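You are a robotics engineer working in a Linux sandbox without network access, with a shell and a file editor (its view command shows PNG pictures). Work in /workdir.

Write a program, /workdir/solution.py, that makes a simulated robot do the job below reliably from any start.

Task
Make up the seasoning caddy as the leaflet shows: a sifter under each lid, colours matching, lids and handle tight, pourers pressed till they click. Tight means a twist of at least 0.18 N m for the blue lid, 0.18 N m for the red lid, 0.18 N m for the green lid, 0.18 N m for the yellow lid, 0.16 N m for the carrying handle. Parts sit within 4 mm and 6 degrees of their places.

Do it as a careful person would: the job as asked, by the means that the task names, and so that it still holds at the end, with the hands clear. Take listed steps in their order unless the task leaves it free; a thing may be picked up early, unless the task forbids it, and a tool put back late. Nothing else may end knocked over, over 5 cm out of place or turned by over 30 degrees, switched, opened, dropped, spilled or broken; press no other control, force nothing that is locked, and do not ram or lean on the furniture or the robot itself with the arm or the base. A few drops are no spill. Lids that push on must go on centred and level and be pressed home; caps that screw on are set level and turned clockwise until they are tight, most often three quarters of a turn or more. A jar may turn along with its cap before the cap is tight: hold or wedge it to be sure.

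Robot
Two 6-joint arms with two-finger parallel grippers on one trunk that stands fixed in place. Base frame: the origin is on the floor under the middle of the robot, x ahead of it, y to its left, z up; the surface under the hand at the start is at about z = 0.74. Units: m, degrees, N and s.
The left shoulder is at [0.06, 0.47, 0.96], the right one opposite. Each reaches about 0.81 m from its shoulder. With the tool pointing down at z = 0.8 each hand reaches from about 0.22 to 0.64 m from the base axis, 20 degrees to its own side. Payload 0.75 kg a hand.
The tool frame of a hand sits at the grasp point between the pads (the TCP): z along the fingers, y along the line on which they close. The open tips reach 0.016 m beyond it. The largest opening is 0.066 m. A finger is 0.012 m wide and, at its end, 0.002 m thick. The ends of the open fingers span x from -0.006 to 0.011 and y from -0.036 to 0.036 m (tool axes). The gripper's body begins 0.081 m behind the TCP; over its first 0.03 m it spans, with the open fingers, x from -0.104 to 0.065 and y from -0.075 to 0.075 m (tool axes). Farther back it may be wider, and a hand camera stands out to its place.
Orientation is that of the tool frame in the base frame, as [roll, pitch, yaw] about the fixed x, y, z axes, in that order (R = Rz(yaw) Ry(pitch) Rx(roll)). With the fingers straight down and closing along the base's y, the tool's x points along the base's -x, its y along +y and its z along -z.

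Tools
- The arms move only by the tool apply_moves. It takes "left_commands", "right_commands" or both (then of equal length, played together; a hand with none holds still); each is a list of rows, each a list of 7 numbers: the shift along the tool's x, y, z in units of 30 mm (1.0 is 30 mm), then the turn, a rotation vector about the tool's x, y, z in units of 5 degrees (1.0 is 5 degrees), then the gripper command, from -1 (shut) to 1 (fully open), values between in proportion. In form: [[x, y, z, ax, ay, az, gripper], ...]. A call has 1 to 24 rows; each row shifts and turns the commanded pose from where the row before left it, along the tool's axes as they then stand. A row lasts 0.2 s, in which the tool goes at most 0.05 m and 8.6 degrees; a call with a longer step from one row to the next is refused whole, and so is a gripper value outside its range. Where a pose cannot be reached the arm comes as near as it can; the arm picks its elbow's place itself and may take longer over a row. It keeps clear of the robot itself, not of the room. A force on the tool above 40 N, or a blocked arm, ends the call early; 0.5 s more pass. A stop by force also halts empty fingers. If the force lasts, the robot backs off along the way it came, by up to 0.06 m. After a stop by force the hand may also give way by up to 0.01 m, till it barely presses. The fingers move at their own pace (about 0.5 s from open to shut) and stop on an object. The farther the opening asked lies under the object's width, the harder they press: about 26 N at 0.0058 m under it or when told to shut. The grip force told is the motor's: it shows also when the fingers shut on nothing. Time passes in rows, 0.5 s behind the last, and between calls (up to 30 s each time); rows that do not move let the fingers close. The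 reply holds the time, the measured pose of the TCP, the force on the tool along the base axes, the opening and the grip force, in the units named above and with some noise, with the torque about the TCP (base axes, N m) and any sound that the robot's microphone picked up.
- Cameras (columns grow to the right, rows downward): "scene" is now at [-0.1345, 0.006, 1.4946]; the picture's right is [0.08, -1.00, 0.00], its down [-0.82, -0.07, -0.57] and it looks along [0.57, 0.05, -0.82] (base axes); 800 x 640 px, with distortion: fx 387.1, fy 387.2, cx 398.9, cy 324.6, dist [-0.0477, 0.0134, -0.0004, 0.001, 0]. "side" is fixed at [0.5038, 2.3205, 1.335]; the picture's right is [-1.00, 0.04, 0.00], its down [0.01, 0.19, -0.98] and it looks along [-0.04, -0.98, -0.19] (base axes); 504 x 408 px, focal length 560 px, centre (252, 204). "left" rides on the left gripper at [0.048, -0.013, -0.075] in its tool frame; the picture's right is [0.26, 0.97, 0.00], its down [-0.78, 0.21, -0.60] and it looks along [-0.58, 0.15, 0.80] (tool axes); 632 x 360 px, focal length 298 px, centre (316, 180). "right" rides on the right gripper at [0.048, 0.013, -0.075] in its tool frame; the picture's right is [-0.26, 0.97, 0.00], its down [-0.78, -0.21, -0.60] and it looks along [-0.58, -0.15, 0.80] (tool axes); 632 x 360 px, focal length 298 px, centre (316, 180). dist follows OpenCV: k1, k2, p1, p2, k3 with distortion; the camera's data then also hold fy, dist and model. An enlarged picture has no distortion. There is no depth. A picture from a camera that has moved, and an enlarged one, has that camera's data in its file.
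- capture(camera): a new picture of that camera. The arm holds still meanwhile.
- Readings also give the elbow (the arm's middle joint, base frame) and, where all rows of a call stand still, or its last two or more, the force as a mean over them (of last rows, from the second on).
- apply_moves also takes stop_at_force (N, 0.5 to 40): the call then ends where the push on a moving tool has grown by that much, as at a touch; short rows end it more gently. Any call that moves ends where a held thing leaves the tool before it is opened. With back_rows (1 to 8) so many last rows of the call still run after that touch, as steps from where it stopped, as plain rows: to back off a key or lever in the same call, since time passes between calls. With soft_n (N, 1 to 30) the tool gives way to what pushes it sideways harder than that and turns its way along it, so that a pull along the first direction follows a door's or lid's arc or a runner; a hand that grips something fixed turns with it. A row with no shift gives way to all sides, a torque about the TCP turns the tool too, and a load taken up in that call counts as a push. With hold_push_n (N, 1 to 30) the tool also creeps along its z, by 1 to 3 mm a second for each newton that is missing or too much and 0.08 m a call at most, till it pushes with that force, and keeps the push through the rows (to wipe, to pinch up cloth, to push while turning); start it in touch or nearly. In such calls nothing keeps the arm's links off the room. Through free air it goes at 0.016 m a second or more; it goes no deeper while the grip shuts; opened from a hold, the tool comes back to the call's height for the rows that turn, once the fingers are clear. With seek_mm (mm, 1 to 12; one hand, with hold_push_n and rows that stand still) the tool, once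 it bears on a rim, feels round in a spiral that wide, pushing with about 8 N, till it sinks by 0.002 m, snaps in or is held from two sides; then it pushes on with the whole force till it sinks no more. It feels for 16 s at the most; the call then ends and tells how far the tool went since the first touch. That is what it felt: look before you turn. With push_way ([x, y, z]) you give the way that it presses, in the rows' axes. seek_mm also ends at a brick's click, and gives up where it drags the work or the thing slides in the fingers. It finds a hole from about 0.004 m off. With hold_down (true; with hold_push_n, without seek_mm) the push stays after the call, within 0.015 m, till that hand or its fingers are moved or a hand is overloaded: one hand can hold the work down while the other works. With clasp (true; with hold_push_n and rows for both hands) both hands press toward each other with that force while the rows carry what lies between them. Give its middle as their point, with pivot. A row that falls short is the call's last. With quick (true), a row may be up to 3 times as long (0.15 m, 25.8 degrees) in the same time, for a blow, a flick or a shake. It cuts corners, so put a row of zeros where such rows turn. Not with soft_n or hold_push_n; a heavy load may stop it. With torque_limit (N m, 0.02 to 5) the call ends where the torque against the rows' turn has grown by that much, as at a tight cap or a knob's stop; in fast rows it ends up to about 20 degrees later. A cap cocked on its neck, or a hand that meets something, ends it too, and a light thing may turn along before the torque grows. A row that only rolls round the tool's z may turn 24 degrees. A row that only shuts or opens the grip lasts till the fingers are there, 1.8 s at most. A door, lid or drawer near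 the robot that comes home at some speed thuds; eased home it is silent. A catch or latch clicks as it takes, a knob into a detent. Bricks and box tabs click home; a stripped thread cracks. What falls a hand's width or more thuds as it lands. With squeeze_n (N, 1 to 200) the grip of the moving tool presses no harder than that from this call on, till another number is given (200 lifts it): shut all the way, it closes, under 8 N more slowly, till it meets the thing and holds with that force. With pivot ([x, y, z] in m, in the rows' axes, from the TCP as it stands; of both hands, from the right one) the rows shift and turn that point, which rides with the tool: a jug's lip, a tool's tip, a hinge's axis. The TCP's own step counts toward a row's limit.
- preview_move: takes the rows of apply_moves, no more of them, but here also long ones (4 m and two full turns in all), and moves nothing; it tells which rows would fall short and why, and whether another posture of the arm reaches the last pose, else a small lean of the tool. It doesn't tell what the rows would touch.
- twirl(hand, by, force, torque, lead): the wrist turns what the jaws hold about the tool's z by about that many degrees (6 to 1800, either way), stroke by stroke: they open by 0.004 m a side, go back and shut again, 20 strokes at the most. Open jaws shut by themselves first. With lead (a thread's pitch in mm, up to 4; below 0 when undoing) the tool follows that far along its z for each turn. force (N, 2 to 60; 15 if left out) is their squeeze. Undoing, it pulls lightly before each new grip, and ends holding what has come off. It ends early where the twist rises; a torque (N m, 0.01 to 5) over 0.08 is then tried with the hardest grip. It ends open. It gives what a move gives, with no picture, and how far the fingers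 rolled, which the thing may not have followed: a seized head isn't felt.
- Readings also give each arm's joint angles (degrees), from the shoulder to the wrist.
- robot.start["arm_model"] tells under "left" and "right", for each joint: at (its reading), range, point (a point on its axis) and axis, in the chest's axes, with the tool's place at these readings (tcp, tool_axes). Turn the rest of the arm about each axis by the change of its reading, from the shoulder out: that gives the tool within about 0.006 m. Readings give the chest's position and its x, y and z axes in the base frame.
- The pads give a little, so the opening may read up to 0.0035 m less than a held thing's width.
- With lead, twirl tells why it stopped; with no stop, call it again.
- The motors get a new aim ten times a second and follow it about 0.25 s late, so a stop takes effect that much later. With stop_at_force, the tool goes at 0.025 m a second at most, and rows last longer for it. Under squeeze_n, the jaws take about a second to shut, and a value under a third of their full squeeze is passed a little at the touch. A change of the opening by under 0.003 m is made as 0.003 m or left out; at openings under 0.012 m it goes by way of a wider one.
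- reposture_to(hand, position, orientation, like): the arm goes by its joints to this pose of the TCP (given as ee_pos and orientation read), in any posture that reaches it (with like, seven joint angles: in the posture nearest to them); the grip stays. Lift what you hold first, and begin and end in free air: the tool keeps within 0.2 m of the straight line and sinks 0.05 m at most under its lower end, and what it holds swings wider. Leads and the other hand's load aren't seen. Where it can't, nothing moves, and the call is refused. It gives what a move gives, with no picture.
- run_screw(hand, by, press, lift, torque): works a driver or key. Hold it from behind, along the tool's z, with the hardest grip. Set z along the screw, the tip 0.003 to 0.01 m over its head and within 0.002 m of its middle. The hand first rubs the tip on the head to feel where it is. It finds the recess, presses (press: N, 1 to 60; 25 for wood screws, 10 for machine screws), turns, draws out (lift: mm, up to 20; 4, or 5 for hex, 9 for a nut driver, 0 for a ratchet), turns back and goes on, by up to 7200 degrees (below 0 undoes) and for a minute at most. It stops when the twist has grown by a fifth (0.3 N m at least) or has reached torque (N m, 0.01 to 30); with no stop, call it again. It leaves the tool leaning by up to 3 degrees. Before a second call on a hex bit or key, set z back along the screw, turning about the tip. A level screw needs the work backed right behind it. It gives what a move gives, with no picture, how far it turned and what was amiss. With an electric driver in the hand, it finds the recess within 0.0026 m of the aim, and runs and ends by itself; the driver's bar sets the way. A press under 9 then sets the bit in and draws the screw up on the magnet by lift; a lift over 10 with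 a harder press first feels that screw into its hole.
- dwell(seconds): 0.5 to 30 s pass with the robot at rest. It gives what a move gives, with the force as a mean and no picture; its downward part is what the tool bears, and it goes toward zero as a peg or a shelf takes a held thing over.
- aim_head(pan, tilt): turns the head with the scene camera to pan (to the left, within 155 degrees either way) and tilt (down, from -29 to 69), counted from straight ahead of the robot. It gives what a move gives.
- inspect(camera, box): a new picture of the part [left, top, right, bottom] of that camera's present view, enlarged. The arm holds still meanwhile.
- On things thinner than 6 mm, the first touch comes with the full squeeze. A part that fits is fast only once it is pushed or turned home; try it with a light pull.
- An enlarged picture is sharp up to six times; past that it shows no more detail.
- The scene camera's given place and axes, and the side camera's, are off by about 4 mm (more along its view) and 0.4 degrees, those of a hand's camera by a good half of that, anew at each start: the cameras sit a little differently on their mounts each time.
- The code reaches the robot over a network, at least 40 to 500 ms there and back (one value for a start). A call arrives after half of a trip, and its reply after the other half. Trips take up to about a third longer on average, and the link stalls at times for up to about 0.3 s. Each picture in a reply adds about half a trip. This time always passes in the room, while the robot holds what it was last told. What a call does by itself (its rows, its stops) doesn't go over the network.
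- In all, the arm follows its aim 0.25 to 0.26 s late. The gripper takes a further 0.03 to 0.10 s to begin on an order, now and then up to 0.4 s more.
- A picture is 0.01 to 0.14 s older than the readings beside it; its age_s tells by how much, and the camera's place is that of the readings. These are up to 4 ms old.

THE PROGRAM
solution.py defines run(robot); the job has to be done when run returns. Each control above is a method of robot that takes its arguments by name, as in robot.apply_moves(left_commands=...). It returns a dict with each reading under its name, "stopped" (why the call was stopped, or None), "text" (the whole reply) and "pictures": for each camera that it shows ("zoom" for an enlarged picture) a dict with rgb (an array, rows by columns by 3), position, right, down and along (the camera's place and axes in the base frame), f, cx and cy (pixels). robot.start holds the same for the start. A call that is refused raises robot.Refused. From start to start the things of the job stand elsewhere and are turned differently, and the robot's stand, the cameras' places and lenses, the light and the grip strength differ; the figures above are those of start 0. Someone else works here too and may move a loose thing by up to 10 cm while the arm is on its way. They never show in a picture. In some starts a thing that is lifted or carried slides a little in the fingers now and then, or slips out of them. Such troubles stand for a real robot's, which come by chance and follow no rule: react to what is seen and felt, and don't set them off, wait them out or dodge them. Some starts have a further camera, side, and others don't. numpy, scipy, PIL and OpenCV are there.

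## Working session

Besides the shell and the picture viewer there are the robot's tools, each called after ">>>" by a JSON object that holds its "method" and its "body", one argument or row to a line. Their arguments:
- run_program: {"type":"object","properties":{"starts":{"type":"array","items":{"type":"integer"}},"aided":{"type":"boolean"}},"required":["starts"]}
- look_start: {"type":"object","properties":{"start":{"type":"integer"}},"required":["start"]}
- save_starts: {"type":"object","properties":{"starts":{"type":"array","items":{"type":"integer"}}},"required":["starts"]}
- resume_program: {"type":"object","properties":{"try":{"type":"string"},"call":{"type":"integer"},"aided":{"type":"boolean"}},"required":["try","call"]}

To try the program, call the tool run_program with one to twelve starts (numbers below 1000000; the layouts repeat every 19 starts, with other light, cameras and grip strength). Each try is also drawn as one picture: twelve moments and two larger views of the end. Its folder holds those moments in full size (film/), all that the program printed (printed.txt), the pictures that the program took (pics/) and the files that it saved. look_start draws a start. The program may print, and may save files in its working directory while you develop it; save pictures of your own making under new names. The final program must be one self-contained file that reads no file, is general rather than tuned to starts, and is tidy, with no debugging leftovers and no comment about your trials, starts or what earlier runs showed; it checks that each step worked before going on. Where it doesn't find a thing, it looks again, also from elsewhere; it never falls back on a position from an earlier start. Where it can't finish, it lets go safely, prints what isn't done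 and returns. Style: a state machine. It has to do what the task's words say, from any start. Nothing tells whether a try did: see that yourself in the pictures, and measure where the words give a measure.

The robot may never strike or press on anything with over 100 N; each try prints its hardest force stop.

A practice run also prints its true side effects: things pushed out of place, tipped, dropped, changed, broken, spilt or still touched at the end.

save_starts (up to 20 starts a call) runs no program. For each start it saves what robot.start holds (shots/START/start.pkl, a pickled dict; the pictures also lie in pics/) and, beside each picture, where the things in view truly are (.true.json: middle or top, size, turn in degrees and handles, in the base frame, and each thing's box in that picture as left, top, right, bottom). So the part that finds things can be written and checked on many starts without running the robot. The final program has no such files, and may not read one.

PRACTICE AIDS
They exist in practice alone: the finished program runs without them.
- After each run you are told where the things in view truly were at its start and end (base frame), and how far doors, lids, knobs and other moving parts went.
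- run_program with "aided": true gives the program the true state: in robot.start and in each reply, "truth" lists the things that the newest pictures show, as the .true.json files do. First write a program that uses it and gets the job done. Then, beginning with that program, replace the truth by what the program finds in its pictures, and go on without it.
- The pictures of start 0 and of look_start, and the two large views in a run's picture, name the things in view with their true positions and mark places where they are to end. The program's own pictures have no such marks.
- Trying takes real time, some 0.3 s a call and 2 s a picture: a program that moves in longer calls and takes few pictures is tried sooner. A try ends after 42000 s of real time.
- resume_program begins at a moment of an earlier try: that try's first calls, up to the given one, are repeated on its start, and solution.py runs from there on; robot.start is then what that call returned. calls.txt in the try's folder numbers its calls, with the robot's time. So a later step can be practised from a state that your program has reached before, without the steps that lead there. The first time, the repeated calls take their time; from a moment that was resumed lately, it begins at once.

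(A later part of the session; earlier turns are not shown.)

```bash
cd /workdir && cat src/50_hand* src/55_world*
```

```text
# ---------------------------------------------------------------- hands

def box(xs, ys, zs, step=0.012):
    """Points that fill the faces of a box."""
    axes = [np.linspace(a, b, int(np.ceil((b - a) / step)) + 1) for a, b in (xs, ys, zs)]
    points = np.array(list(itertools.product(*axes)))
    return points[np.any((points == points.min(0)) | (points == points.max(0)), 1)]


TIP = 0.016
TOLL, POWER, SH, LE, REACH = 0.02, 1.0, 0.0015, 1.0, (0.002, 0.001, 0.001)
FINGER_X = 0.0025
# A finger's sections from its tip up: height over the tip, half its width, and where its two faces lie.
FINGER = np.array([[0.0, 0.0052, 0.0, 0.002], [0.052, 0.0215, 0.0045, 0.019], [0.063, 0.031, 0.0055, 0.023],
                   [0.095, 0.024, 0.008, 0.023]])
BODY = np.vstack([box((-0.024, 0.024), (-0.076, 0.076), (-0.104, -0.077)),
                  box((-0.035, 0.03), (-0.032, 0.032), (-0.23, -0.104)),
                  box((-0.037, 0.027), (-0.024, 0.024), (-0.014, 0.014)) @ rot_y(-27 * DEG) + [-0.072, 0, -0.126],
                  box((0.024, 0.066), (-0.026, 0.026), (-0.097, -0.071))])


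def finger_points(opening, side):
    """Points on the edges and faces of one finger, in the tool frame."""
    heights = np.r_[np.arange(0, 0.03, 0.003), np.arange(0.03, FINGER[-1, 0], 0.008)]
    half, *faces = (np.interp(heights, FINGER[:, 0], FINGER[:, k]) for k in (1, 2, 3))
    return np.vstack([np.stack([FINGER_X + x * half, side * (opening / 2 + face), TIP - heights], 1)
                      for x in (-1, 0, 1) for face in faces])


@functools.cache
def fingers(opening):
    return np.vstack([finger_points(opening, 1), finger_points(opening, -1)])


class Hand(Arm):
    """An arm with its camera."""

    def __init__(self, robot, name):
        super().__init__(robot, name)
        self.gain = None
        self.sightings = []
        self.held = self.grasp = None
        self.mishaps = []
        self.picture_offset = self.pose_in(robot.start["pictures"][name])[0] - chain(self.q)[0]
        self.rest = self.solve(np.array([0.22, -0.66 * self.side, 1.05]), hand_axes(-50 * DEG * self.side))

    def body(self, q):
        """Points on the gripper's body and under the forearm, at these joint readings."""
        p, R = self.pose(q)
        joints = self.shoulder + chain(q)[2]
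        return np.vstack([p + BODY @ R.T, np.linspace(joints[2], p - TOOL * R[:, 2], 20) - 0.05 * UP])

    def points(self, q, opening):
        """Points on the whole hand and on what it holds."""
        p, R = self.pose(q)
        load = self.held.rings(0.012).reshape(-1, 3) if self.held else np.zeros((0, 3))
        return np.vstack([self.body(q), p + np.vstack([fingers(opening), load]) @ R.T])

    # -- camera

    def pose_in(self, picture):
        """The tool's pose from the shoulder, as the motors told it when the picture was taken."""
        view = View(picture)
        R = view.R @ self.lens_axes.T
        return view.p - R @ self.lens - self.shoulder, R

    def look(self):
        picture = self.robot.capture(camera=self.name)["pictures"][self.name]
        p, R = self.pose_in(picture)
        q = inverse(p - self.picture_offset, R, self.q)
        self.q = self.q if q is None else q
        if self.gain is None:
            self.gain = ROOM_GREY / np.percentile(picture["rgb"].reshape(-1, 3), 60, axis=0)
        view = View(picture, self.camera(), self.gain)
        self.hide_fingers(view)
        return view

    def hide_fingers(self, view):
        p, R = self.pose()
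        for side in (1, -1):
            points = finger_points(self.width + 0.002, side)
            view.hide(p + points[points[:, 2] > -0.03] @ R.T, 2)
            view.hide(p + points[(points[:, 2] < -0.02) & (points[:, 2] > -0.06)] @ R.T, 2)

    def hide_in(self, view):
        p, R = self.pose()
        self.hide_fingers(view)
        view.hide(p + BODY[BODY[:, 2] > -0.15] @ R.T, 4)

    def frames(self, q, point):
        """Whether a point lies well inside the camera's picture at these joint readings."""
        place, axes = self.camera(q)
        ray = (point - place) @ axes
        return bool(np.all(np.abs(ray[:2]) < ray[2] * np.array([0.8, 0.45])))

    def sighting_poses(self, caddy, count):
        """Joint readings from which the camera sees the caddy, as unlike one another as can be."""
        random = np.random.default_rng(0)
        corners = caddy.place(np.array([[x, y, 0] for x in (-0.11, 0.11) for y in (-0.05, 0.05)]))
        lens, axes = self.mount()
        body = BODY[::7]
        toward = bearing(caddy.p - self.shoulder)
        options = []
        for _ in range(6000):
            way, tilt, roll = random.uniform([-1.5, -10 * DEG, -1.6], [1.5, 35 * DEG, 1.6])
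            R = hand_axes(toward + way, tilt) @ rot_z(roll)
            sight = unit((R @ axes) @ [*random.uniform([-0.35, -0.25], [0.35, 0.1]), 1])
            p = caddy.p - random.uniform(0.24, 0.42) * sight - R @ lens
            points = p + body @ R.T
            if p[2] < 0.92 or p[2] > 1.08 or p[0] < 0.25 or points[:, 0].max() > caddy.p[0] + 0.08:
                continue
            q = self.solve(p, R, margin=8 * DEG)
            if q is not None and abs(q[3]) < 60 * DEG:
                def rays(c):
                    place, turn = self.camera(q, c)
                    return (unit(corners - place) @ turn).ravel()
                c = self.calibration
                options.append((q, np.stack([rays(c + step) - rays(c) for step in np.diag(CALIBRATION_SPREAD)], 1)))
                if len(options) == 120:
                    break
        info, chosen = 1e-6 * np.eye(len(CALIBRATION_SPREAD)), []
        for _ in range(min(count, len(options))):
            q, J = options.pop(int(np.argmax([np.linalg.slogdet(info + J.T @ J)[1] for _, J in options])))
            info += J.T @ J
            chosen.append(q)
        tour = [self.q]
        while chosen:
            tour.append(chosen.pop(int(np.argmin([np.abs(q - tour[-1]).max() for q in chosen]))))
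        return tour[1:]

    def sight(self, caddy):
        """Adds a view of the caddy, whose place is known, to the calibration. False if it is not made out."""
        view = self.look()
        for _ in range(1 if self.sightings else 2):
            seen, _ = search_caddy(view, caddy.p, 0.08, caddy.yaw + np.arange(-12, 13, 2) * DEG)
            if not self.sightings:
                self.gain = BAMBOO / seen.colour(view)
                view.rgb = view.raw * np.float32(self.gain)
        view = view.moved(np.r_[0, 0, caddy.yaw - seen.yaw, caddy.p - seen.p], seen.p)
        view, edges, share = register(view, caddy)
        if share < 0.6 or len(edges[0]) < 120:
            return False
        self.sightings.append((self.q, view, edges))
        self.refit()
        return True

    def calibrate(self, caddy):
        """Looks at the caddy, whose place is known, from several poses, and goes back to rest."""
        self.sightings = []
        for q in self.sighting_poses(caddy, 8):
            self.swing(q)
            self.sight(caddy)
        self.swing(self.rest)
        if len(self.sightings) < 6 or self.refit() > 0.6:
            raise Trouble(f"the {self.name} hand's views of the caddy do not agree")
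        self.gain = BAMBOO / np.median([caddy.colour(view) for _, view, _ in self.sightings], 0)

    def refit(self):
        """Fits the calibration to all sightings. Returns the scatter that is left, in pixels."""
        def residual(c):
            data = []
            for q, view, edges in self.sightings:
                view.p, view.R = self.camera(q, c)
                data.append(misfit(view, *edges))
            return np.concatenate(data), 3 * c / CALIBRATION_SPREAD
        self.calibration = gauss_newton(residual, self.calibration, 3)[0]
        return residual(self.calibration)[0].std()

    # -- moves

    def run(self, qs, **options):
        """Follows these joint readings to their end."""
        if qs is None:
            raise Trouble(f"the {self.name} hand cannot reach")
        stopped = qs and self.follow(qs, **options)
        if stopped:
            raise Trouble(f"the {self.name} hand was stopped: {stopped}")

    def move(self, p, R=None, step=0.03, **options):
        qs = self.line(p, R, step)
        self.run(qs and [self.sparing_waist(q, self.working_point(self.pose(q))) for q in qs], **options)

    def settle(self, p, R):
        """Moves to a pose near by, and again while the joints come to rest too far from it."""
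        for slack in (1.0, 1.2, 1.5, 2.0, 2.0):
            self.move(p, R, step=0.012)
            off = self.working_point(self.pose()) - self.working_point((p, R))
            if norm(off[:2]) < 0.0008 * slack and abs(off[2]) < 0.0015 * slack:
                break

    def working_point(self, pose):
        return self.carried(pose).p if self.held else pose[0]

    def parked(self):
        return np.abs(self.q - self.rest).max() < 5 * DEG

    def rise(self, height):
        """Goes straight up by this height, or as much of it as the arm reaches."""
        for share in (1.0, 0.75, 0.5, 0.25):
            qs = self.line(self.pose()[0] + share * height * UP)
            if qs:
                return self.run(qs)

    def ease(self):
        """Stops pushing and twisting, where it stands."""
        self.follow([self.q], free=False)

    def close_on(self, width, **options):
        """Shuts the fingers, and checks that they have met something of this width."""
        self.grip(0.0, **options)
        if not width - 0.0045 < self.width < width + 0.002:
            raise Trouble(f"the {self.name} hand's fingers stopped at {1000 * self.width:.1f} mm, not {1000 * width:.1f}")

    def release(self, opening):
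        self.held = None
        self.grip(opening)

    def twist(self):
        """The clockwise torque that the wrist's roll puts on an upright axis, the joint's friction included."""
        axis = self.pose()[1][:, 2]
        return self.torque @ axis / axis[2]

    def stroke(self, run, cap, push, limit):
        """Goes back to the first of a run of stances, grips a cap, turns it through them and lets go.

        With a limit, it turns by some 20 degrees at a time, till the twist has twice been over that.
        Returns how often it was.
        """
        grasp = run[0].grasp
        qs = self.path([(grasp_point(cap, grasp, stance.R), stance.R) for stance in run], run[0].q)
        self.run(qs and qs[:np.argmin(norm(qs - self.q))][::-1])
        self.settle(*self.pose(qs[0]))
        self.close_on(width_at(cap, grasp.height))
        over = 0
        for rows in np.array_split(qs[1:], max(1, round(swept(run) / (20 * DEG))) if limit else 1):
            self.run(list(rows), force=-push * UP, free=False)
            over += bool(limit and self.twist() > limit)
            if over == 2:
                break
        self.ease()
        self.release(run[0].opening)
        return over

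    def withdraw(self):
        """Stops pushing, lets go of all but a part that it carries, and rises."""
        self.ease()
        if self.held and not self.has_load():
            self.held = None
        if not self.held and self.opening < self.width + 0.002:
            self.grip(min(self.width + 0.012, OPEN))
        self.rise(0.05 if self.held else 0.08)

    # -- what it holds

    def take(self, part, grasp):
        """Closes the fingers on a part; they draw it to the middle between them."""
        self.close_on(width_at(part, grasp.height))
        held = part.into(*self.pose())
        self.held = held.posed(held.at(grasp.height) * [1, 0, 1], held.axis * [1, 0, 1], grasp.height)
        self.grasp = grasp

    def carried(self, pose=None):
        """The held part, where it is with the tool at this pose."""
        return self.held.out_of(*(pose or self.pose()))

    def has_load(self):
        return self.width > width_at(self.held, self.grasp.height) - 0.008

    def check_load(self):
        if not self.has_load():
            raise Trouble(f"the {self.held} has left the {self.name} hand")

    def see_load(self, view):
        """Finds out from a view how the held part now lies in the fingers, in which it may have slid or turned."""
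        self.check_load()
        (p, R), last, height = self.pose(), self.carried(), self.grasp.height
        across = np.cross(last.axis, R[:, 1])
        # A part that hangs straight down slides along its axis; one that was picked up lying, any way.
        spread = np.array([0.004, 0.003, 4 * DEG] if last.kind in LYING else [0.004, 0.0012, 2 * DEG])

        def toll(shifts, turn):
            return TOLL * np.hypot(np.hypot(shifts @ last.axis / spread[0], shifts @ across / spread[1]), turn / spread[2]) ** POWER

        shifts = level_grid((-0.018, -0.009), (0.0091, 0.0091), 0, 0.0015).reshape(-1, 3) @ [last.axis, across, 0 * UP]
        turns = np.arange(-24, 25, 3) * DEG
        poses = [last.turned(rot(turn * R[:, 1]), height) for turn in turns]
        scores = np.array([pose.contrast(view, shifts, 0.0012, 2) - toll(shifts, turn) for pose, turn in zip(poses, turns)])
        starts = [last]
        for _ in range(4):
            k, j = np.unravel_index(scores.argmax(), scores.shape)
            starts.append(poses[k].shifted(shifts[j]))
            scores[np.ix_(np.abs(turns - turns[k]) < 4 * DEG, norm(shifts - shifts[j]) < 0.003)] = -1
        fits = [fit_part([view], start, R * [SH, 0.0007, SH], R * [1, LE, 1] * DEG, REACH)[0] for start in starts]
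        part = max(fits, key=lambda fit: fit.clarity(view) - toll(fit.at(height) - last.at(height),
                                                                  angle_between(fit.axis, last.axis)))
        if part.clarity(view) < FAINT:
            raise Trouble(f"the {self.held} is not made out in the {self.name} hand")
        self.held = part.into(p, R)

    def placing(self, foot, near, axis=UP):
        """The tool pose nearest to the axes `near` that puts the held part's foot there, along this axis."""
        R = between(near @ self.held.axis, axis) @ near
        return foot - R @ self.held.p, R


# ---------------------------------------------------------------- the table as last seen

SPICES = ("blue", "red", "green", "yellow")
SAUCES = ("black", "orange")
# Each part with its site on the caddy, in the leaflet's order.
ASSEMBLY = ([(Part("jar", c), c) for c in SPICES] + [(Part("sifter", "white"), c) for c in SPICES]
            + [(Part("lid", c), c) for c in SPICES] + [(Part("cruet", c), c) for c in SAUCES]
            + [(Part("pourer", c), c) for c in SAUCES] + [(Part("holder", "steel"), "steel"), (Part("handle", "wood"), "stud")])
# How each kind of part is seated: on which other kind, and the height of its foot over the wells' floors
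# where it enters its seat, where it rests in it, and where it is home.
Seat = namedtuple("Seat", "base entry rest home")
SEATS = {
    "jar": Seat(None, WELL_DEPTH, 0.0, 0.0),
    "cruet": Seat(None, WELL_DEPTH, 0.0, 0.0),
    "holder": Seat(None, WELL_DEPTH, 0.0, 0.0),
    "sifter": Seat("jar", 0.070, 0.064, 0.064),
    "lid": Seat("jar", 0.074, 0.060, 0.0536),
    "pourer": Seat("cruet", 0.104, 0.0965, 0.0956),
    "handle": Seat(None, 0.030, 0.020, 0.015),
}
SLEEVE = (0.097, 0.069)
# The plate that the arms stand on.
PLATE_FRONT, PLATE_TOP = 0.19, 0.836


def step_name(part, site):
    return f"sifter on the {site} jar" if part.kind == "sifter" else str(part)


class World:
    """What stands on the table: the boards, the loose parts, and the parts on the caddy."""

    def __init__(self, caddy):
        self.caddy = caddy
        self.leaflet = self.edge = None
        self.trays = {}
        self.loose = []
        self.fitted = {}

    @property
    def missing(self):
        """The parts whose place is not known."""
        wanted, found = (Counter((part.kind, part.colour) for part in parts)
                         for parts in ([part for part, _ in ASSEMBLY], self.parts()))
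        return [Part(*key) for key in (wanted - found).elements()]

    def fit(self, part, site):
        self.fitted[part.kind, site] = part.into(self.caddy.p, self.caddy.R)

    def on_caddy(self, kind, site):
        return self.fitted[kind, site].out_of(self.caddy.p, self.caddy.R)

    def seat(self, part, site, height):
        """A part upright over its seat, with its foot at this height over the wells' floors."""
        point, base = self.caddy.site(site, height), SEATS[part.kind].base
        return part.posed(at_height(self.on_caddy(base, site).p, point[2]) if base else point)

    def sleeve(self):
        return Part("sleeve", "steel", at_height(self.trays["right"].at(*SLEEVE), TRAY_FLOOR))

    def parts(self):
        return self.loose + [self.on_caddy(*key) for key in self.fitted]

    def before(self, part, eye):
        """The parts beside this one that lie nearer to an eye."""
        return [other for other in self.parts()
                if norm((other.middle - part.middle)[:2]) > 0.015 and norm(other.middle - eye) < norm(part.middle - eye)]

    def floor(self, points):
        """The points of the table or of a tray that lie straight under these."""
        points = np.array(points, float)
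        points[..., 2] = np.where(np.any([tray.outside(points) < 0 for tray in self.trays.values()], 0), TRAY_FLOOR, TABLE)
        return points


class Relief:
    """The heights of all that stands on the table, on a grid."""

    CELL, LOW = 0.002, np.array([0.0, -0.9])
    GRID = level_grid(LOW, (1.0, 0.9), TABLE, CELL)

    def __init__(self, world, without=(), caddy=True):
        heights = np.where(self.GRID[..., 0] < PLATE_FRONT, PLATE_TOP, TABLE).astype(np.float32)
        self.trays = list(world.trays.values())
        for tray in self.trays:
            outside = tray.outside(self.GRID)
            heights[outside < 0] = Tray.LEVEL
            heights[outside < -0.004] = TRAY_FLOOR
        behind, aside = np.moveaxis(world.leaflet.local(self.GRID)[..., :2], -1, 0)
        slope = np.minimum((behind + 0.006) / LEAFLET_SLOPE[0], Leaflet.LENGTH) * LEAFLET_SLOPE[2]
        heights = np.maximum(heights, np.float32(TABLE + slope * (np.abs(aside) < Leaflet.WIDTH / 2 + 0.005)))
        parts = [world.sleeve()] + [part for part in world.loose if part not in without]
        if caddy:
            heights[world.caddy.outside(self.GRID) < 0] = TOP
            parts += [world.on_caddy(*key) for key in world.fitted if key not in without]
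            parts.append(Part("stud", "steel", world.caddy.site("stud", WELL_DEPTH)))
        slices = [np.vstack(pair) for part in parts for pair in itertools.pairwise(part.rings(0.006, 24))]
        layer = np.zeros_like(heights)
        for points in sorted(slices, key=lambda points: points[:, 2].max()):
            hull = cv2.convexHull(np.int32(np.rint((points[:, 1::-1] - self.LOW[::-1]) / self.CELL)))
            cv2.fillConvexPoly(layer, hull, points[:, 2].max())
        self.grown = {0: np.maximum(heights, layer)}

    def cells(self, points):
        index = np.rint((points[..., :2] - self.LOW) / self.CELL).astype(int)
        return tuple(np.clip(index[..., k], 0, self.GRID.shape[k] - 1) for k in (0, 1))

    def under(self, points, margin):
        """The height of the tallest thing within a margin of each point, seen from above."""
        size = round(margin / self.CELL)
        if size not in self.grown:
            y, x = np.ogrid[-size:size + 1, -size:size + 1]
            self.grown[size] = cv2.dilate(self.grown[0], np.uint8(x * x + y * y <= size * size + 1))
        return self.grown[size][self.cells(points)]

    def clears(self, points, margin, above=0.001):
        return bool(np.all(points[..., 2] > self.under(points, margin) + above))

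    def rim_between(self, point, points):
        """Whether a tray's rim stands between a point and any of these points."""
        low = points[points[:, 2] < Tray.LEVEL + 0.002]
        return any(np.any((tray.outside(low) < 0) != (tray.outside(point) < 0)) for tray in self.trays)

    def bare_room(self, height):
        """For each cell, how far off the nearest thing higher than this is; below zero inside one."""
        bare = np.uint8(self.grown[0] <= height)
        return self.CELL * (cv2.distanceTransform(bare, cv2.DIST_L2, 5) - cv2.distanceTransform(1 - bare, cv2.DIST_L2, 5))
```

```bash
cd /workdir && cat src/60_plan* src/70_eye*
```

```text
# ---------------------------------------------------------------- planning

# How a part is gripped: at which heights along it, how far the fingertips reach past its axis there,
# and at which angles in degrees between the fingers and that axis.
Grip = namedtuple("Grip", "heights overlap angles")
GRIPS = {
    "jar": Grip((0.043,), 0.008, (0, 10, 20, 30, 40, -20)),
    "cruet": Grip((0.062,), 0.008, (0, 10, 20, 30, 40, -20)),
    "holder": Grip((0.045,), 0.008, (0, 10, 20, 30, 40, -20)),
    "sifter": Grip((0.007,), 0.0035, (0, 10, 20, 30, 40, -20, -35)),
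    "lid": Grip((0.014,), 0.008, (0, 10, 20, 30, 40, -20, -35)),
    "pourer": Grip((0.016,), 0.005, (45, 55, 65, 75, 90, -45, -55, -65)),
    "handle": Grip((0.133,), 0.008, (-70, -60, -80, -90, -100, 0, 10)),
}
# Further grips that serve to move a part to another spot.
RELAY_GRIPS = GRIPS | {"handle": Grip((0.09, 0.11, 0.06, 0.035), 0.004, (90, 75, 105, 60, 120, -90, -75, -105, -60, -120))}
JAR_HOLD = Grip((0.027,), 0.007, (50, 57, 64))
TURNS = {"lid": Grip((0.014,), 0.008, (0, 10, 20, 30)), "handle": Grip((0.134,), 0.008, (0, 10, 20))}
PRESS = Grip((0.022,), 0.0, (0, 10, 20, 30))
TIGHTEN = Grip((0.016,), 0.007, (20, 30, 40))
# Walls beside the caddy's wells that the fingers can pinch: middle, direction and thickness.
Wall = namedtuple("Wall", "x y yaw width")
WALLS = [Wall(x, -0.038, 90 * DEG, 0.0236) for x in (0.0, -0.072, 0.072)] + [Wall(0.05, 0.0656, 0.0, 0.0188)]
# Where both hands reach all of the caddy: near the robot, lengthwise, its jars toward the right hand.
WORK_POSE, WORK_LEEWAY = np.array([0.38, 0.08, -8 * DEG]), np.array([0.025, 0.025, 6 * DEG])

Grasp = namedtuple("Grasp", "height overlap angle")
Stance = namedtuple("Stance", "cost hand grasp p R q opening")


def grasps(grip):
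    return [Grasp(height, grip.overlap, angle * DEG) for height in grip.heights for angle in grip.angles]


def grasp_point(part, grasp, R):
    """Where the TCP lies when the tool, with the axes R, grips the part so."""
    return part.at(grasp.height) - R @ [FINGER_X, 0, TIP - grasp.overlap]


def clearance(part, stance):
    """How far a hand must rise from a stance for its fingertips to be well over the part."""
    return part.rings()[..., 2].max() + 0.018 - (stance.p + TIP * stance.R[:, 2])[2]


def grasp_axes(part, grasp, spin):
    frame = np.eye(3) if part.upright else rot_z(bearing(part.axis)) @ rot_y(np.pi / 2)
    return between(frame[:, 2], part.axis) @ frame @ hand_axes(spin, grasp.angle)


def strain(q):
    """What speaks against a posture: an arm near its stretch, and a wrist near its limits."""
    limits = np.r_[q[2] - 45 * DEG, q[4] - 22 * DEG, 112 * DEG - q[4], 70 * DEG - abs(q[3]), 140 * DEG - abs(q[5])]
    return np.maximum(-limits, 0) @ [0.15, 0.15, 0.1, 0.02, 0.02] / DEG


def crowding(relief, points, margins=(0.012, 0.008, 0.006, 0.004, 0.002), costs=(0, 0.3, 0.8, 2, 6)):
    """What speaks against having these points where they are; infinite if they touch something."""
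    return next((cost for margin, cost in zip(margins, costs) if relief.clears(points, margin)), np.inf)


def stance_at(hand, relief, part, grasp, R, rise, near=WRIST_DOWN):
    """The stance in which a hand with the axes R grips a part and can rise straight up; None if it cannot."""
    p = grasp_point(part, grasp, R)
    q = hand.solve(p, R, near, 2 * DEG)
    top = None if q is None else hand.solve(p + rise * UP, R, q, 0.5 * DEG)
    if top is None:
        return None
    cost = strain(q) + crowding(relief, hand.body(q) - 0.005 * UP, (0.024, 0.016, 0.01), (0, 0.5, 2))
    cost += 3 * sum(np.trace(R @ axes.T) > 1 + 2 * np.cos(30 * DEG) for axes in hand.mishaps)
    width = width_at(part, grasp.height)
    if cost == np.inf or relief.rim_between(part.at(grasp.height), p + fingers(width + 0.016) @ R.T):
        return None
    extra, opening = min((crowding(relief, p + fingers(width + gap) @ R.T + 0.001 * UP) + penalty, width + gap)
                         for gap, penalty in ((0.016, 0), (0.011, 0.6), (0.007, 2)))
    return Stance(cost + extra, hand, grasp, p, R, q, opening) if extra < np.inf else None


@functools.lru_cache(maxsize=200)
def stances(hand, relief, part, grasp, rise, step=10 * DEG):
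    """The stances for a grasp all round a part, best first."""
    found = []
    for spin in np.arange(0, 2 * np.pi, step):
        R = grasp_axes(part, grasp, spin)
        # Fingers that close level, or nearly, keep a lying part from rolling away.
        roll = abs(np.arcsin(R[2, 1]))
        stance = roll < 35 * DEG and (part.upright or R[2, 2] < 0) and stance_at(hand, relief, part, grasp, R, rise)
        if stance:
            found.append(stance._replace(cost=stance.cost + 4 * roll + 0.2 * abs(stance.q[5])))
    return sorted(found, key=lambda stance: stance.cost)


def awkwardness(grip, grasp):
    """What speaks against a grasp wherever it is made: a lean of the hand, and a hold far from the first choice."""
    angle, first = grasp.angle / DEG, grip.angles[0]
    return abs(abs(angle) - abs(first)) / 25 + ((angle < 0) != (first < 0)) + 40 * abs(grasp.height - grip.heights[0])


def plan_pick(hands, relief, part, grip):
    """Stances in which to take hold of a part, best first."""
    found = [stance._replace(cost=stance.cost + awkwardness(grip, grasp))
             for hand in hands for grasp in grasps(grip) for stance in stances(hand, relief, part, grasp, 0.04)[:2]]
    return sorted(found, key=lambda stance: stance.cost)


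def plan_transfer(hands, relief, part, target, grips=GRIPS):
    """The cost and the pair of stances that best pick a part up and set it down as target; or None."""
    best = (np.inf, None, None)
    for pick in plan_pick(hands, relief, part, grips[part.kind]):
        for place in stances(pick.hand, relief, target, pick.grasp, 0.035)[:4] if pick.cost < best[0] else []:
            cost = pick.cost + place.cost + 0.2 * norm(place.q - pick.q)
            best = min(best, (cost, pick, place), key=lambda option: option[0])
    return best if best[1] else None


def free_spots(world, relief, part, toward):
    """The part set down on bare, flat places, those nearest to a point first."""
    front = world.edge.p[0] + 0.05
    floor = world.floor(level_grid((front, -0.5), (0.6, 0.7), TABLE, 0.04).reshape(-1, 3))
    rooms = {z: relief.bare_room(z + 0.001) for z in (TABLE, TRAY_FLOOR)}
    for point in floor[np.argsort(norm(floor - at_height(toward, TABLE)))]:
        for spot in resting_poses(part, point, np.arange(0, 360, 60) * DEG):
            core = np.linspace(spot.p, spot.at(spot.height), 8)
            if rooms[point[2]][relief.cells(core)].min() > part.radius + 0.018 and core[:, 0].min() > front - 0.001:
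                yield spot


def plan_relay(world, hands, relief, part, target):
    """The cost and the stances of a transfer to a spot from which a hand can seat the part, and that spot; or None."""
    options = []
    for giver in hands:
        toward = np.array([0.38, (giver.shoulder[1] + target.p[1]) / 2])
        spots = free_spots(world, relief, part, toward) if plan_pick([giver], relief, part, RELAY_GRIPS[part.kind]) else []
        for spot in itertools.islice(spots, 30):
            second = plan_transfer(hands, relief, spot, target)
            first = second and plan_transfer([giver], relief, part, spot, RELAY_GRIPS)
            if first:
                options.append((first[0] + second[0], *first[1:], spot))
    return min(options, key=lambda option: option[0], default=None)


def sweeps(hand, relief, part, grasp, step):
    """Runs of stances in which a hand turns an upright part clockwise, by a step from each to the next."""
    runs = []
    for spin in np.arange(0, -4 * np.pi, -step):
        last = runs[-1][-1].q if runs and runs[-1] else WRIST_DOWN
        stance = stance_at(hand, relief, part, grasp, grasp_axes(part, grasp, spin), 0.025, last)
        if stance and runs and (not runs[-1] or np.abs(stance.q - last).max() < 3 * step):
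            runs[-1].append(stance)
        else:
            runs.append([])
    return [run for run in runs if len(run) > 1]


def swept(run):
    """The angle through which a run of stances turns."""
    return sum(norm(rot_vector(b.R @ a.R.T)) for a, b in itertools.pairwise(run))


def plan_stroke(hands, relief, part):
    """The longest easy run of stances that turns a part clockwise; or None."""
    best = (0.0, None)
    for hand, grasp in itertools.product(hands, grasps(TURNS[part.kind])):
        for run in sweeps(hand, relief, part, grasp, 7.5 * DEG):
            worth = (len(run) - 1) / (4 + np.mean([stance.cost for stance in run]))
            best = max(best, (worth, run), key=lambda option: option[0])
    return best[1]


def gap_between(a, b, opening_a, opening_b):
    """The least distance between two hands in these stances."""
    first, second = (s.hand.points(s.q, opening) for s, opening in ((a, opening_a), (b, opening_b)))
    return cKDTree(first).query(second, distance_upper_bound=0.05)[0].min()


def plan_tightening(hands, relief, jar, lid):
    """A stance that holds a jar, a short run of stances in which the other hand turns its lid, and the cost."""
    best = (np.inf, None, None)
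    width = 2 * jar.radius
    for holder, turner in itertools.permutations(hands):
        holds = [stance for grasp in grasps(JAR_HOLD) for stance in stances(holder, relief, jar, grasp, 0.055, 4 * DEG)[:8]]
        runs = [run[k:k + 5] for grasp in grasps(TIGHTEN) if holds
                for run in sweeps(turner, relief, lid, grasp, 5 * DEG) for k in range(len(run) - 4)]
        runs = {(run[0].grasp, round(run[0].q[5], 3)): run for run in runs}.values()
        pairs = [(hold.cost + np.mean([stance.cost for stance in run]), hold, run) for hold in holds for run in runs]
        for cost, hold, run in sorted(pairs, key=lambda pair: pair[0]):
            if cost >= best[0]:
                break
            if unit(hold.R[:2, 2]) @ unit(run[2].R[:2, 2]) < -0.7:
                gap = min(gap_between(hold, stance, width, stance.opening) for stance in (run[0], run[-1]))
                cost += 400 * max(0.02 - gap, 0) if gap > 0.008 else np.inf
                best = min(best, (cost, hold, run), key=lambda option: option[0])
    return best if best[1] else None


def raised(hand, q, z):
    """Joint readings with the TCP lifted to this height, drawn toward the shoulder as far as that needs."""
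    p, R = hand.pose(q)
    outward = heading(q[0])
    options = (hand.solve(at_height(p, z) - back * outward, R, q) for back in np.arange(0, 0.2, 0.005))
    return q if z <= p[2] else next((found for found in options if found is not None), None)


def viewpoint(relief, stance, point, height):
    """Joint readings at least this high over a stance from which the camera sees a point well; or None."""
    hand, lean = stance.hand, rot_vector(between(-UP, stance.R[:, 2]))
    for less, z, share in itertools.product((0, 0.4, 0.8), height + np.arange(0, 0.12, 0.012), (1.0, 0.6, 0.0)):
        p, R = stance.p + z * UP, rot(-less * lean) @ stance.R
        # The point is to show midway between the fingers, and not beyond their tips.
        x, y, _ = (point - p) @ R
        shift = np.linalg.lstsq(R[:2, :2].T, [share * max(x + 0.008, 0), y], rcond=0.2)[0]
        q = hand.solve(p + np.r_[shift, 0], R, stance.q)
        if q is not None and hand.frames(q, point) and relief.clears(hand.points(q, OPEN), 0.008, 0.008):
            return q
    return None


def plan_lookouts(world, hand):
    """Spots all over a hand's half of the table, each with joint readings from which its camera sees it."""
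    found = []
    for y, x in itertools.product(-hand.side * np.array([0.0, 0.2, 0.4, 0.6]), (0.34, 0.58)):
        spot = np.array([x, y + world.caddy.p[1] / 2, TABLE])
        lens, axes = hand.mount()
        for tilt in (-20, -10, 0, 15):
            R = hand_axes(bearing(spot - hand.shoulder), tilt * DEG)
            q = hand.solve(spot - 0.36 * R @ axes @ unit([0, -0.15, 1]) - R @ lens, R, margin=3 * DEG)
            if q is not None:
                found.append((spot, q))
                break
    return found


def plan_route(hand, relief, start, end, opening, others=None):
    """Joint readings to pass, up, across and down, that keep a hand and its load clear of things; or None."""
    tree = None if others is None else cKDTree(others)

    def gap(points):
        return np.inf if tree is None else tree.query(points, distance_upper_bound=0.05)[0].min()

    def passable(a, b, margin, above):
        count = int(max(norm(hand.pose(a)[0] - hand.pose(b)[0]) / 0.012, np.abs(a - b).max() / (5 * DEG))) + 2
        for q in np.linspace(a, b, count)[1:-1]:
            points = hand.points(q, opening)
            if not relief.clears(points, margin, above) or gap(points) < least_gap:
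                return False
            if hand.held and hand.held.kind in ("jar", "cruet", "holder"):
                if hand.carried(hand.pose(q)).axis[2] < np.cos(14 * DEG):
                    return False
        return True

    least_gap = min(0.03, *(0.8 * gap(hand.points(q, opening)) for q in (start, end)))
    low, high = sorted(hand.pose(q)[0][2] for q in (start, end))
    for z in np.arange(low, max(high, 1.1), 0.025):
        a, b = raised(hand, start, z), raised(hand, end, z)
        if a is not None and b is not None and passable(a, b, 0.016, 0.015):
            if passable(start, a, 0.002, 0.0) and passable(b, end, 0.002, 0.0):
                return [start, a, b, end]
    return None


def work_cost(world, x, y, yaw):
    """What speaks against working on the caddy at these poses: distance from WORK_POSE, and overhang."""
    off = np.stack([x - WORK_POSE[0], y - WORK_POSE[1], wrap(yaw - WORK_POSE[2])], -1) / WORK_LEEWAY
    front = x - np.abs(np.cos(yaw)) * Caddy.HALF[0] - np.abs(np.sin(yaw)) * Caddy.HALF[1]
    return np.sum(off * off, -1) + (np.maximum(world.edge.p[0] - front, 0) / 0.025) ** 4


def plan_slide(world):
    """Poses through which the caddy slides to where it is best worked on; None if it stands well enough."""
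    here = world.caddy.state
    if work_cost(world, *here) < 1.5:
        return None
    steps = np.array([0.01, 0.01, 5 * DEG])
    counts = np.array([41, 41, 72])
    index = np.indices(counts).reshape(3, -1).T
    poses = here + (index - counts // 2) * steps
    rim = np.array([row[0] for row in rectangle_edges(Caddy.HALF, 0.015)] + list(box(*zip(-Caddy.HALF, Caddy.HALF), (0, 0), 1)))
    relief = Relief(world, caddy=False)
    bare = relief.bare_room(TABLE + 0.002)
    room = np.empty(len(poses))
    for k, yaw in enumerate(poses[:counts[2], 2]):
        room[k::counts[2]] = bare[relief.cells(poses[k::counts[2], None] + rim @ rot_z(yaw).T)].min(1)
    room = np.minimum(room, poses[:, 0] - world.edge.p[0] - 0.06)
    toll = 1 + 8 * np.exp(-np.maximum(room, -0.01) / 0.005)
    start = np.ravel_multi_index(counts // 2, counts)
    usable = room >= min(0.003, room[start] - 0.002)
    links = []
    for move in itertools.product((-1, 0, 1), repeat=3):
        a = np.nonzero(usable)[0]
        to = index[a] + move
        b = np.ravel_multi_index(to.T, counts, mode=("clip", "clip", "wrap"))
        keep = usable[b] & (a != b)
        links.append(((toll[a] + toll[b])[keep] * norm(move * steps * [1, 1, 0.13]), a[keep], b[keep]))
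    length, a, b = (np.concatenate(column) for column in zip(*links))
    way, before = csgraph.dijkstra(csr_matrix((length, (a, b)), (len(poses),) * 2), indices=start, return_predecessors=True)
    cost = work_cost(world, *poses.T) + 200 * np.maximum(0.02 - room, 0)
    goal = np.argmin(cost + 3 * way)
    if cost[start] < cost[goal] + 1.5:
        return None
    path = [goal]
    while path[-1] != start:
        path.append(before[path[-1]])
    path = poses[path[::-1]]
    path[:, 2] = np.unwrap(path[:, 2])
    path[1:-1] = (path[:-2] + path[1:-1] + path[2:]) / 3
    return [Caddy(*pose) for pose in path]


def pinch_pose(caddy, wall, flip, angle):
    R = hand_axes(caddy.yaw + wall.yaw + flip, angle)
    return caddy.at(wall.x, wall.y, -0.003) - R @ [FINGER_X, 0, TIP - 0.0055], R


def plan_pinch(world, hands, path):
    """The hand and the pinch that take the caddy farthest along a path, and how many of its poses that is."""
    around, loaded = Relief(world, caddy=False), Relief(world)
    best = (0.0, None, None, 0)
    for hand, wall, flip, angle in itertools.product(hands, WALLS, (0, np.pi), np.array([0, 12, 24, 36]) * DEG):
        qs = []
        for caddy in path:
            p, R = pinch_pose(caddy, wall, flip, angle)
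            q = hand.solve(p, R, qs[-1] if qs else WRIST_DOWN, 2 * DEG)
            if q is None or hand.solve(p + 0.04 * UP, R, q) is None or not around.clears(hand.body(q), 0.016, 0.008):
                break
            qs.append(q)
        if len(qs) > min(3, len(path) - 1) and loaded.clears(hand.points(qs[0], wall.width + 0.016) + 0.012 * UP, 0.004):
            worth = len(qs) / (4 + 50 * np.hypot(wall.x, wall.y) + 3 * angle + np.mean([strain(q) for q in qs]))
            best = max(best, (worth, hand, (wall, flip, angle), len(qs)), key=lambda option: option[0])
    return best[1:]


# ---------------------------------------------------------------- the scene camera

WORK_AREA = np.array([0.47, 0.07])
SIDES = {"left": 1, "right": -1}
USUAL_SIDE = {"jar": "left", "cruet": "left", "pourer": "left", "holder": "left",
              "sifter": "right", "lid": "right", "handle": "right"}


def turned(kind, x, y, degrees):
    return [kind(x, y, angle * DEG) for angle in degrees]


def fit_caddy(world, view, covering=(), reaches=(0.004, 0.002, 0.001)):
    """The caddy fitted to a view, starting from where it was; None if it is not there."""
    caddy, share = fit_board(view.without([*world.parts(), *covering]), world.caddy, reaches)
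    return caddy if share > 0.65 else None


def follow_caddy(world, view, covering=()):
    """Brings the caddy's pose up to date from a view, if that shows enough of it. False if it is not made out."""
    last = world.caddy
    if last.in_sight(view.without([*world.parts(), *covering])) < 50:
        return True
    found = fit_caddy(world, view, covering)
    if found is None:
        world.caddy = search_caddy(view.without(covering), last.p, 0.13, last.yaw + np.arange(-60, 61, 2) * DEG)[0]
        found = fit_caddy(world, view, covering, (0.008, 0.006, 0.004, 0.002, 0.001))
    world.caddy = found or last
    return found is not None


def refind(world, view, part, reach):
    """A resting part as a view shows it, within reach of where it was; None if it is not there."""
    view = view.without(world.before(part, view.p))
    turns = [0] if part.upright else range(-8, 9, 4) if part.kind == "handle" else range(-30, 31, 10)
    near = search(view, [part.turned(rot_z(turn * DEG), part.height / 2) for turn in turns], reach, 0.0015)[0]
    found = fit_resting([view], near)[0]
    return found if found.plainness(view) > PLAIN else None


def find_missing(world, view, parts, around, reach):
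    """Looks for these missing parts on the floor round a point, and notes those that the view shows."""
    view = view.without(world.parts())
    view.hide(world.caddy.place(box(*zip(-Caddy.HALF, Caddy.HALF), (TABLE - TOP, 0), 1)), 2)
    view.hide(world.leaflet.edges(view.p)[0][0], 3)
    floor = world.floor(level_grid(around[:2] - reach, around[:2] + reach, TABLE, 0.003).reshape(-1, 3))
    floor = floor[world.caddy.outside(floor) > 0.005]
    for part in parts:
        for other in world.loose:
            floor = floor[~other.holds(floor + 0.008 * UP, BULK[other.kind], 0.008)]
        matches = [find_resting(view, part, floor)]
        if part.kind == "handle":
            standing = fit_part([view], part.posed(world.sleeve().p), 0.003 * np.eye(3), np.diag([2, 2, 0]) * DEG,
                                (0.005, 0.003, 0.002, 0.001))[0]
            matches.append((standing, standing.plainness(view)))
        found, plainness = max(matches, key=lambda match: match[1])
        if plainness > PLAIN:
            found.hide_in(view)
            world.loose.append(found)


class Eye:
    """The scene camera, set right by its first view of the caddy."""

    def __init__(self, robot):
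        self.robot = robot
        self.wide = self.pose = self.gain = None

    def tile(self, xs, ys, zs=(TABLE, TABLE)):
        """An enlarged view of a box."""
        pixels = self.wide.project(box(xs, ys, zs, 1))
        frame = [*np.maximum(pixels.min(0), 0), *np.minimum(pixels.max(0), self.wide.size)]
        picture = self.robot.inspect(camera="scene", box=[float(v) for v in frame])["pictures"]["zoom"]
        return View(picture, self.pose, self.gain)

    def middle(self, y):
        return self.tile((0.2, 0.76), (y - 0.22, y + 0.22))

    def beside(self, y):
        return self.tile((0.25, 0.7), (y - 0.21, y + 0.21), (TABLE, TABLE + 0.06))

    def find_caddy(self):
        for pan in (8, -10, 26):
            self.robot.aim_head(pan=pan, tilt=50)
            picture = self.robot.capture(camera="scene")["pictures"]["scene"]
            self.pose, self.wide = None, View(picture, gain=ROOM_GREY / np.median(picture["rgb"].reshape(-1, 3), 0))
            caddy = search_caddy(self.wide, WORK_AREA, 0.25, np.arange(0, 360, 3) * DEG)[0]
            self.gain = BAMBOO / caddy.colour(self.wide)
            view = self.middle(caddy.p[1])
            caddy = fit_board(view, caddy, (0.008, 0.006, 0.004, 0.002))[0]
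            view, _, share = register(view, caddy)
            if share > 0.7:
                self.pose = view.p, view.R
                self.wide = View(picture, self.pose, self.gain)
                return caddy
        raise Trouble("the caddy is nowhere to be seen")

    def first_survey(self):
        """Finds the caddy, the trays, the leaflet and the table's edge."""
        world = World(self.find_caddy())
        for side, sign in SIDES.items():
            y = world.caddy.p[1] + 0.31 * sign
            view = self.beside(y)
            world.trays[side] = fit_board(view, search(view, turned(Tray, 0.48, y, range(-8, 9, 2)), 0.09, 0.005, 2)[0])[0]
        x, y = np.mean([tray.p[:2] for tray in world.trays.values()], 0)
        leaflet = search(self.wide, turned(Leaflet, x + 0.2, y, range(-12, 13, 2)), (0.12, 0.15), 0.007)[0]
        world.leaflet = fit_board(self.wide, leaflet, (0.008, 0.005))[0]
        world.edge = search(self.wide, turned(TableEdge, x - 0.22, y, np.arange(-3, 3.1, 0.5)), (0.06, 0), 0.003)[0]
        return world

    def survey(self, world, sides):
        """Brings the caddy and the loose parts on these sides of it up to date."""
        y = np.mean([tray.p[1] for tray in world.trays.values()])
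        areas = {side: (self.beside(world.trays[side].p[1]), world.trays[side].p) for side in sides}
        areas["middle"] = self.middle(y), np.array([WORK_AREA[0], y])
        if not follow_caddy(world, areas["middle"][0]):
            raise Trouble("the caddy is not made out")
        for part in sorted(world.loose, key=lambda part: part.p[0]):
            view, centre = min(areas.values(), key=lambda area: abs(area[1][1] - part.p[1]))
            if abs(centre[1] - part.p[1]) < 0.21:
                world.loose.remove(part)
                hidden = part.in_sight(view.without(world.before(part, view.p))) < 0.5 * part.in_sight(view)
                found = part if hidden else refind(world, view, part, 0.006)
                world.loose += [found] if found else []
        for usual in (True, False):
            for side, (view, centre) in areas.items():
                parts = [part for part in world.missing if (USUAL_SIDE[part.kind] == side) == usual]
                find_missing(world, view, sorted(parts, key=lambda part: list(USUAL_SIDE).index(part.kind)), centre, 0.25)
```

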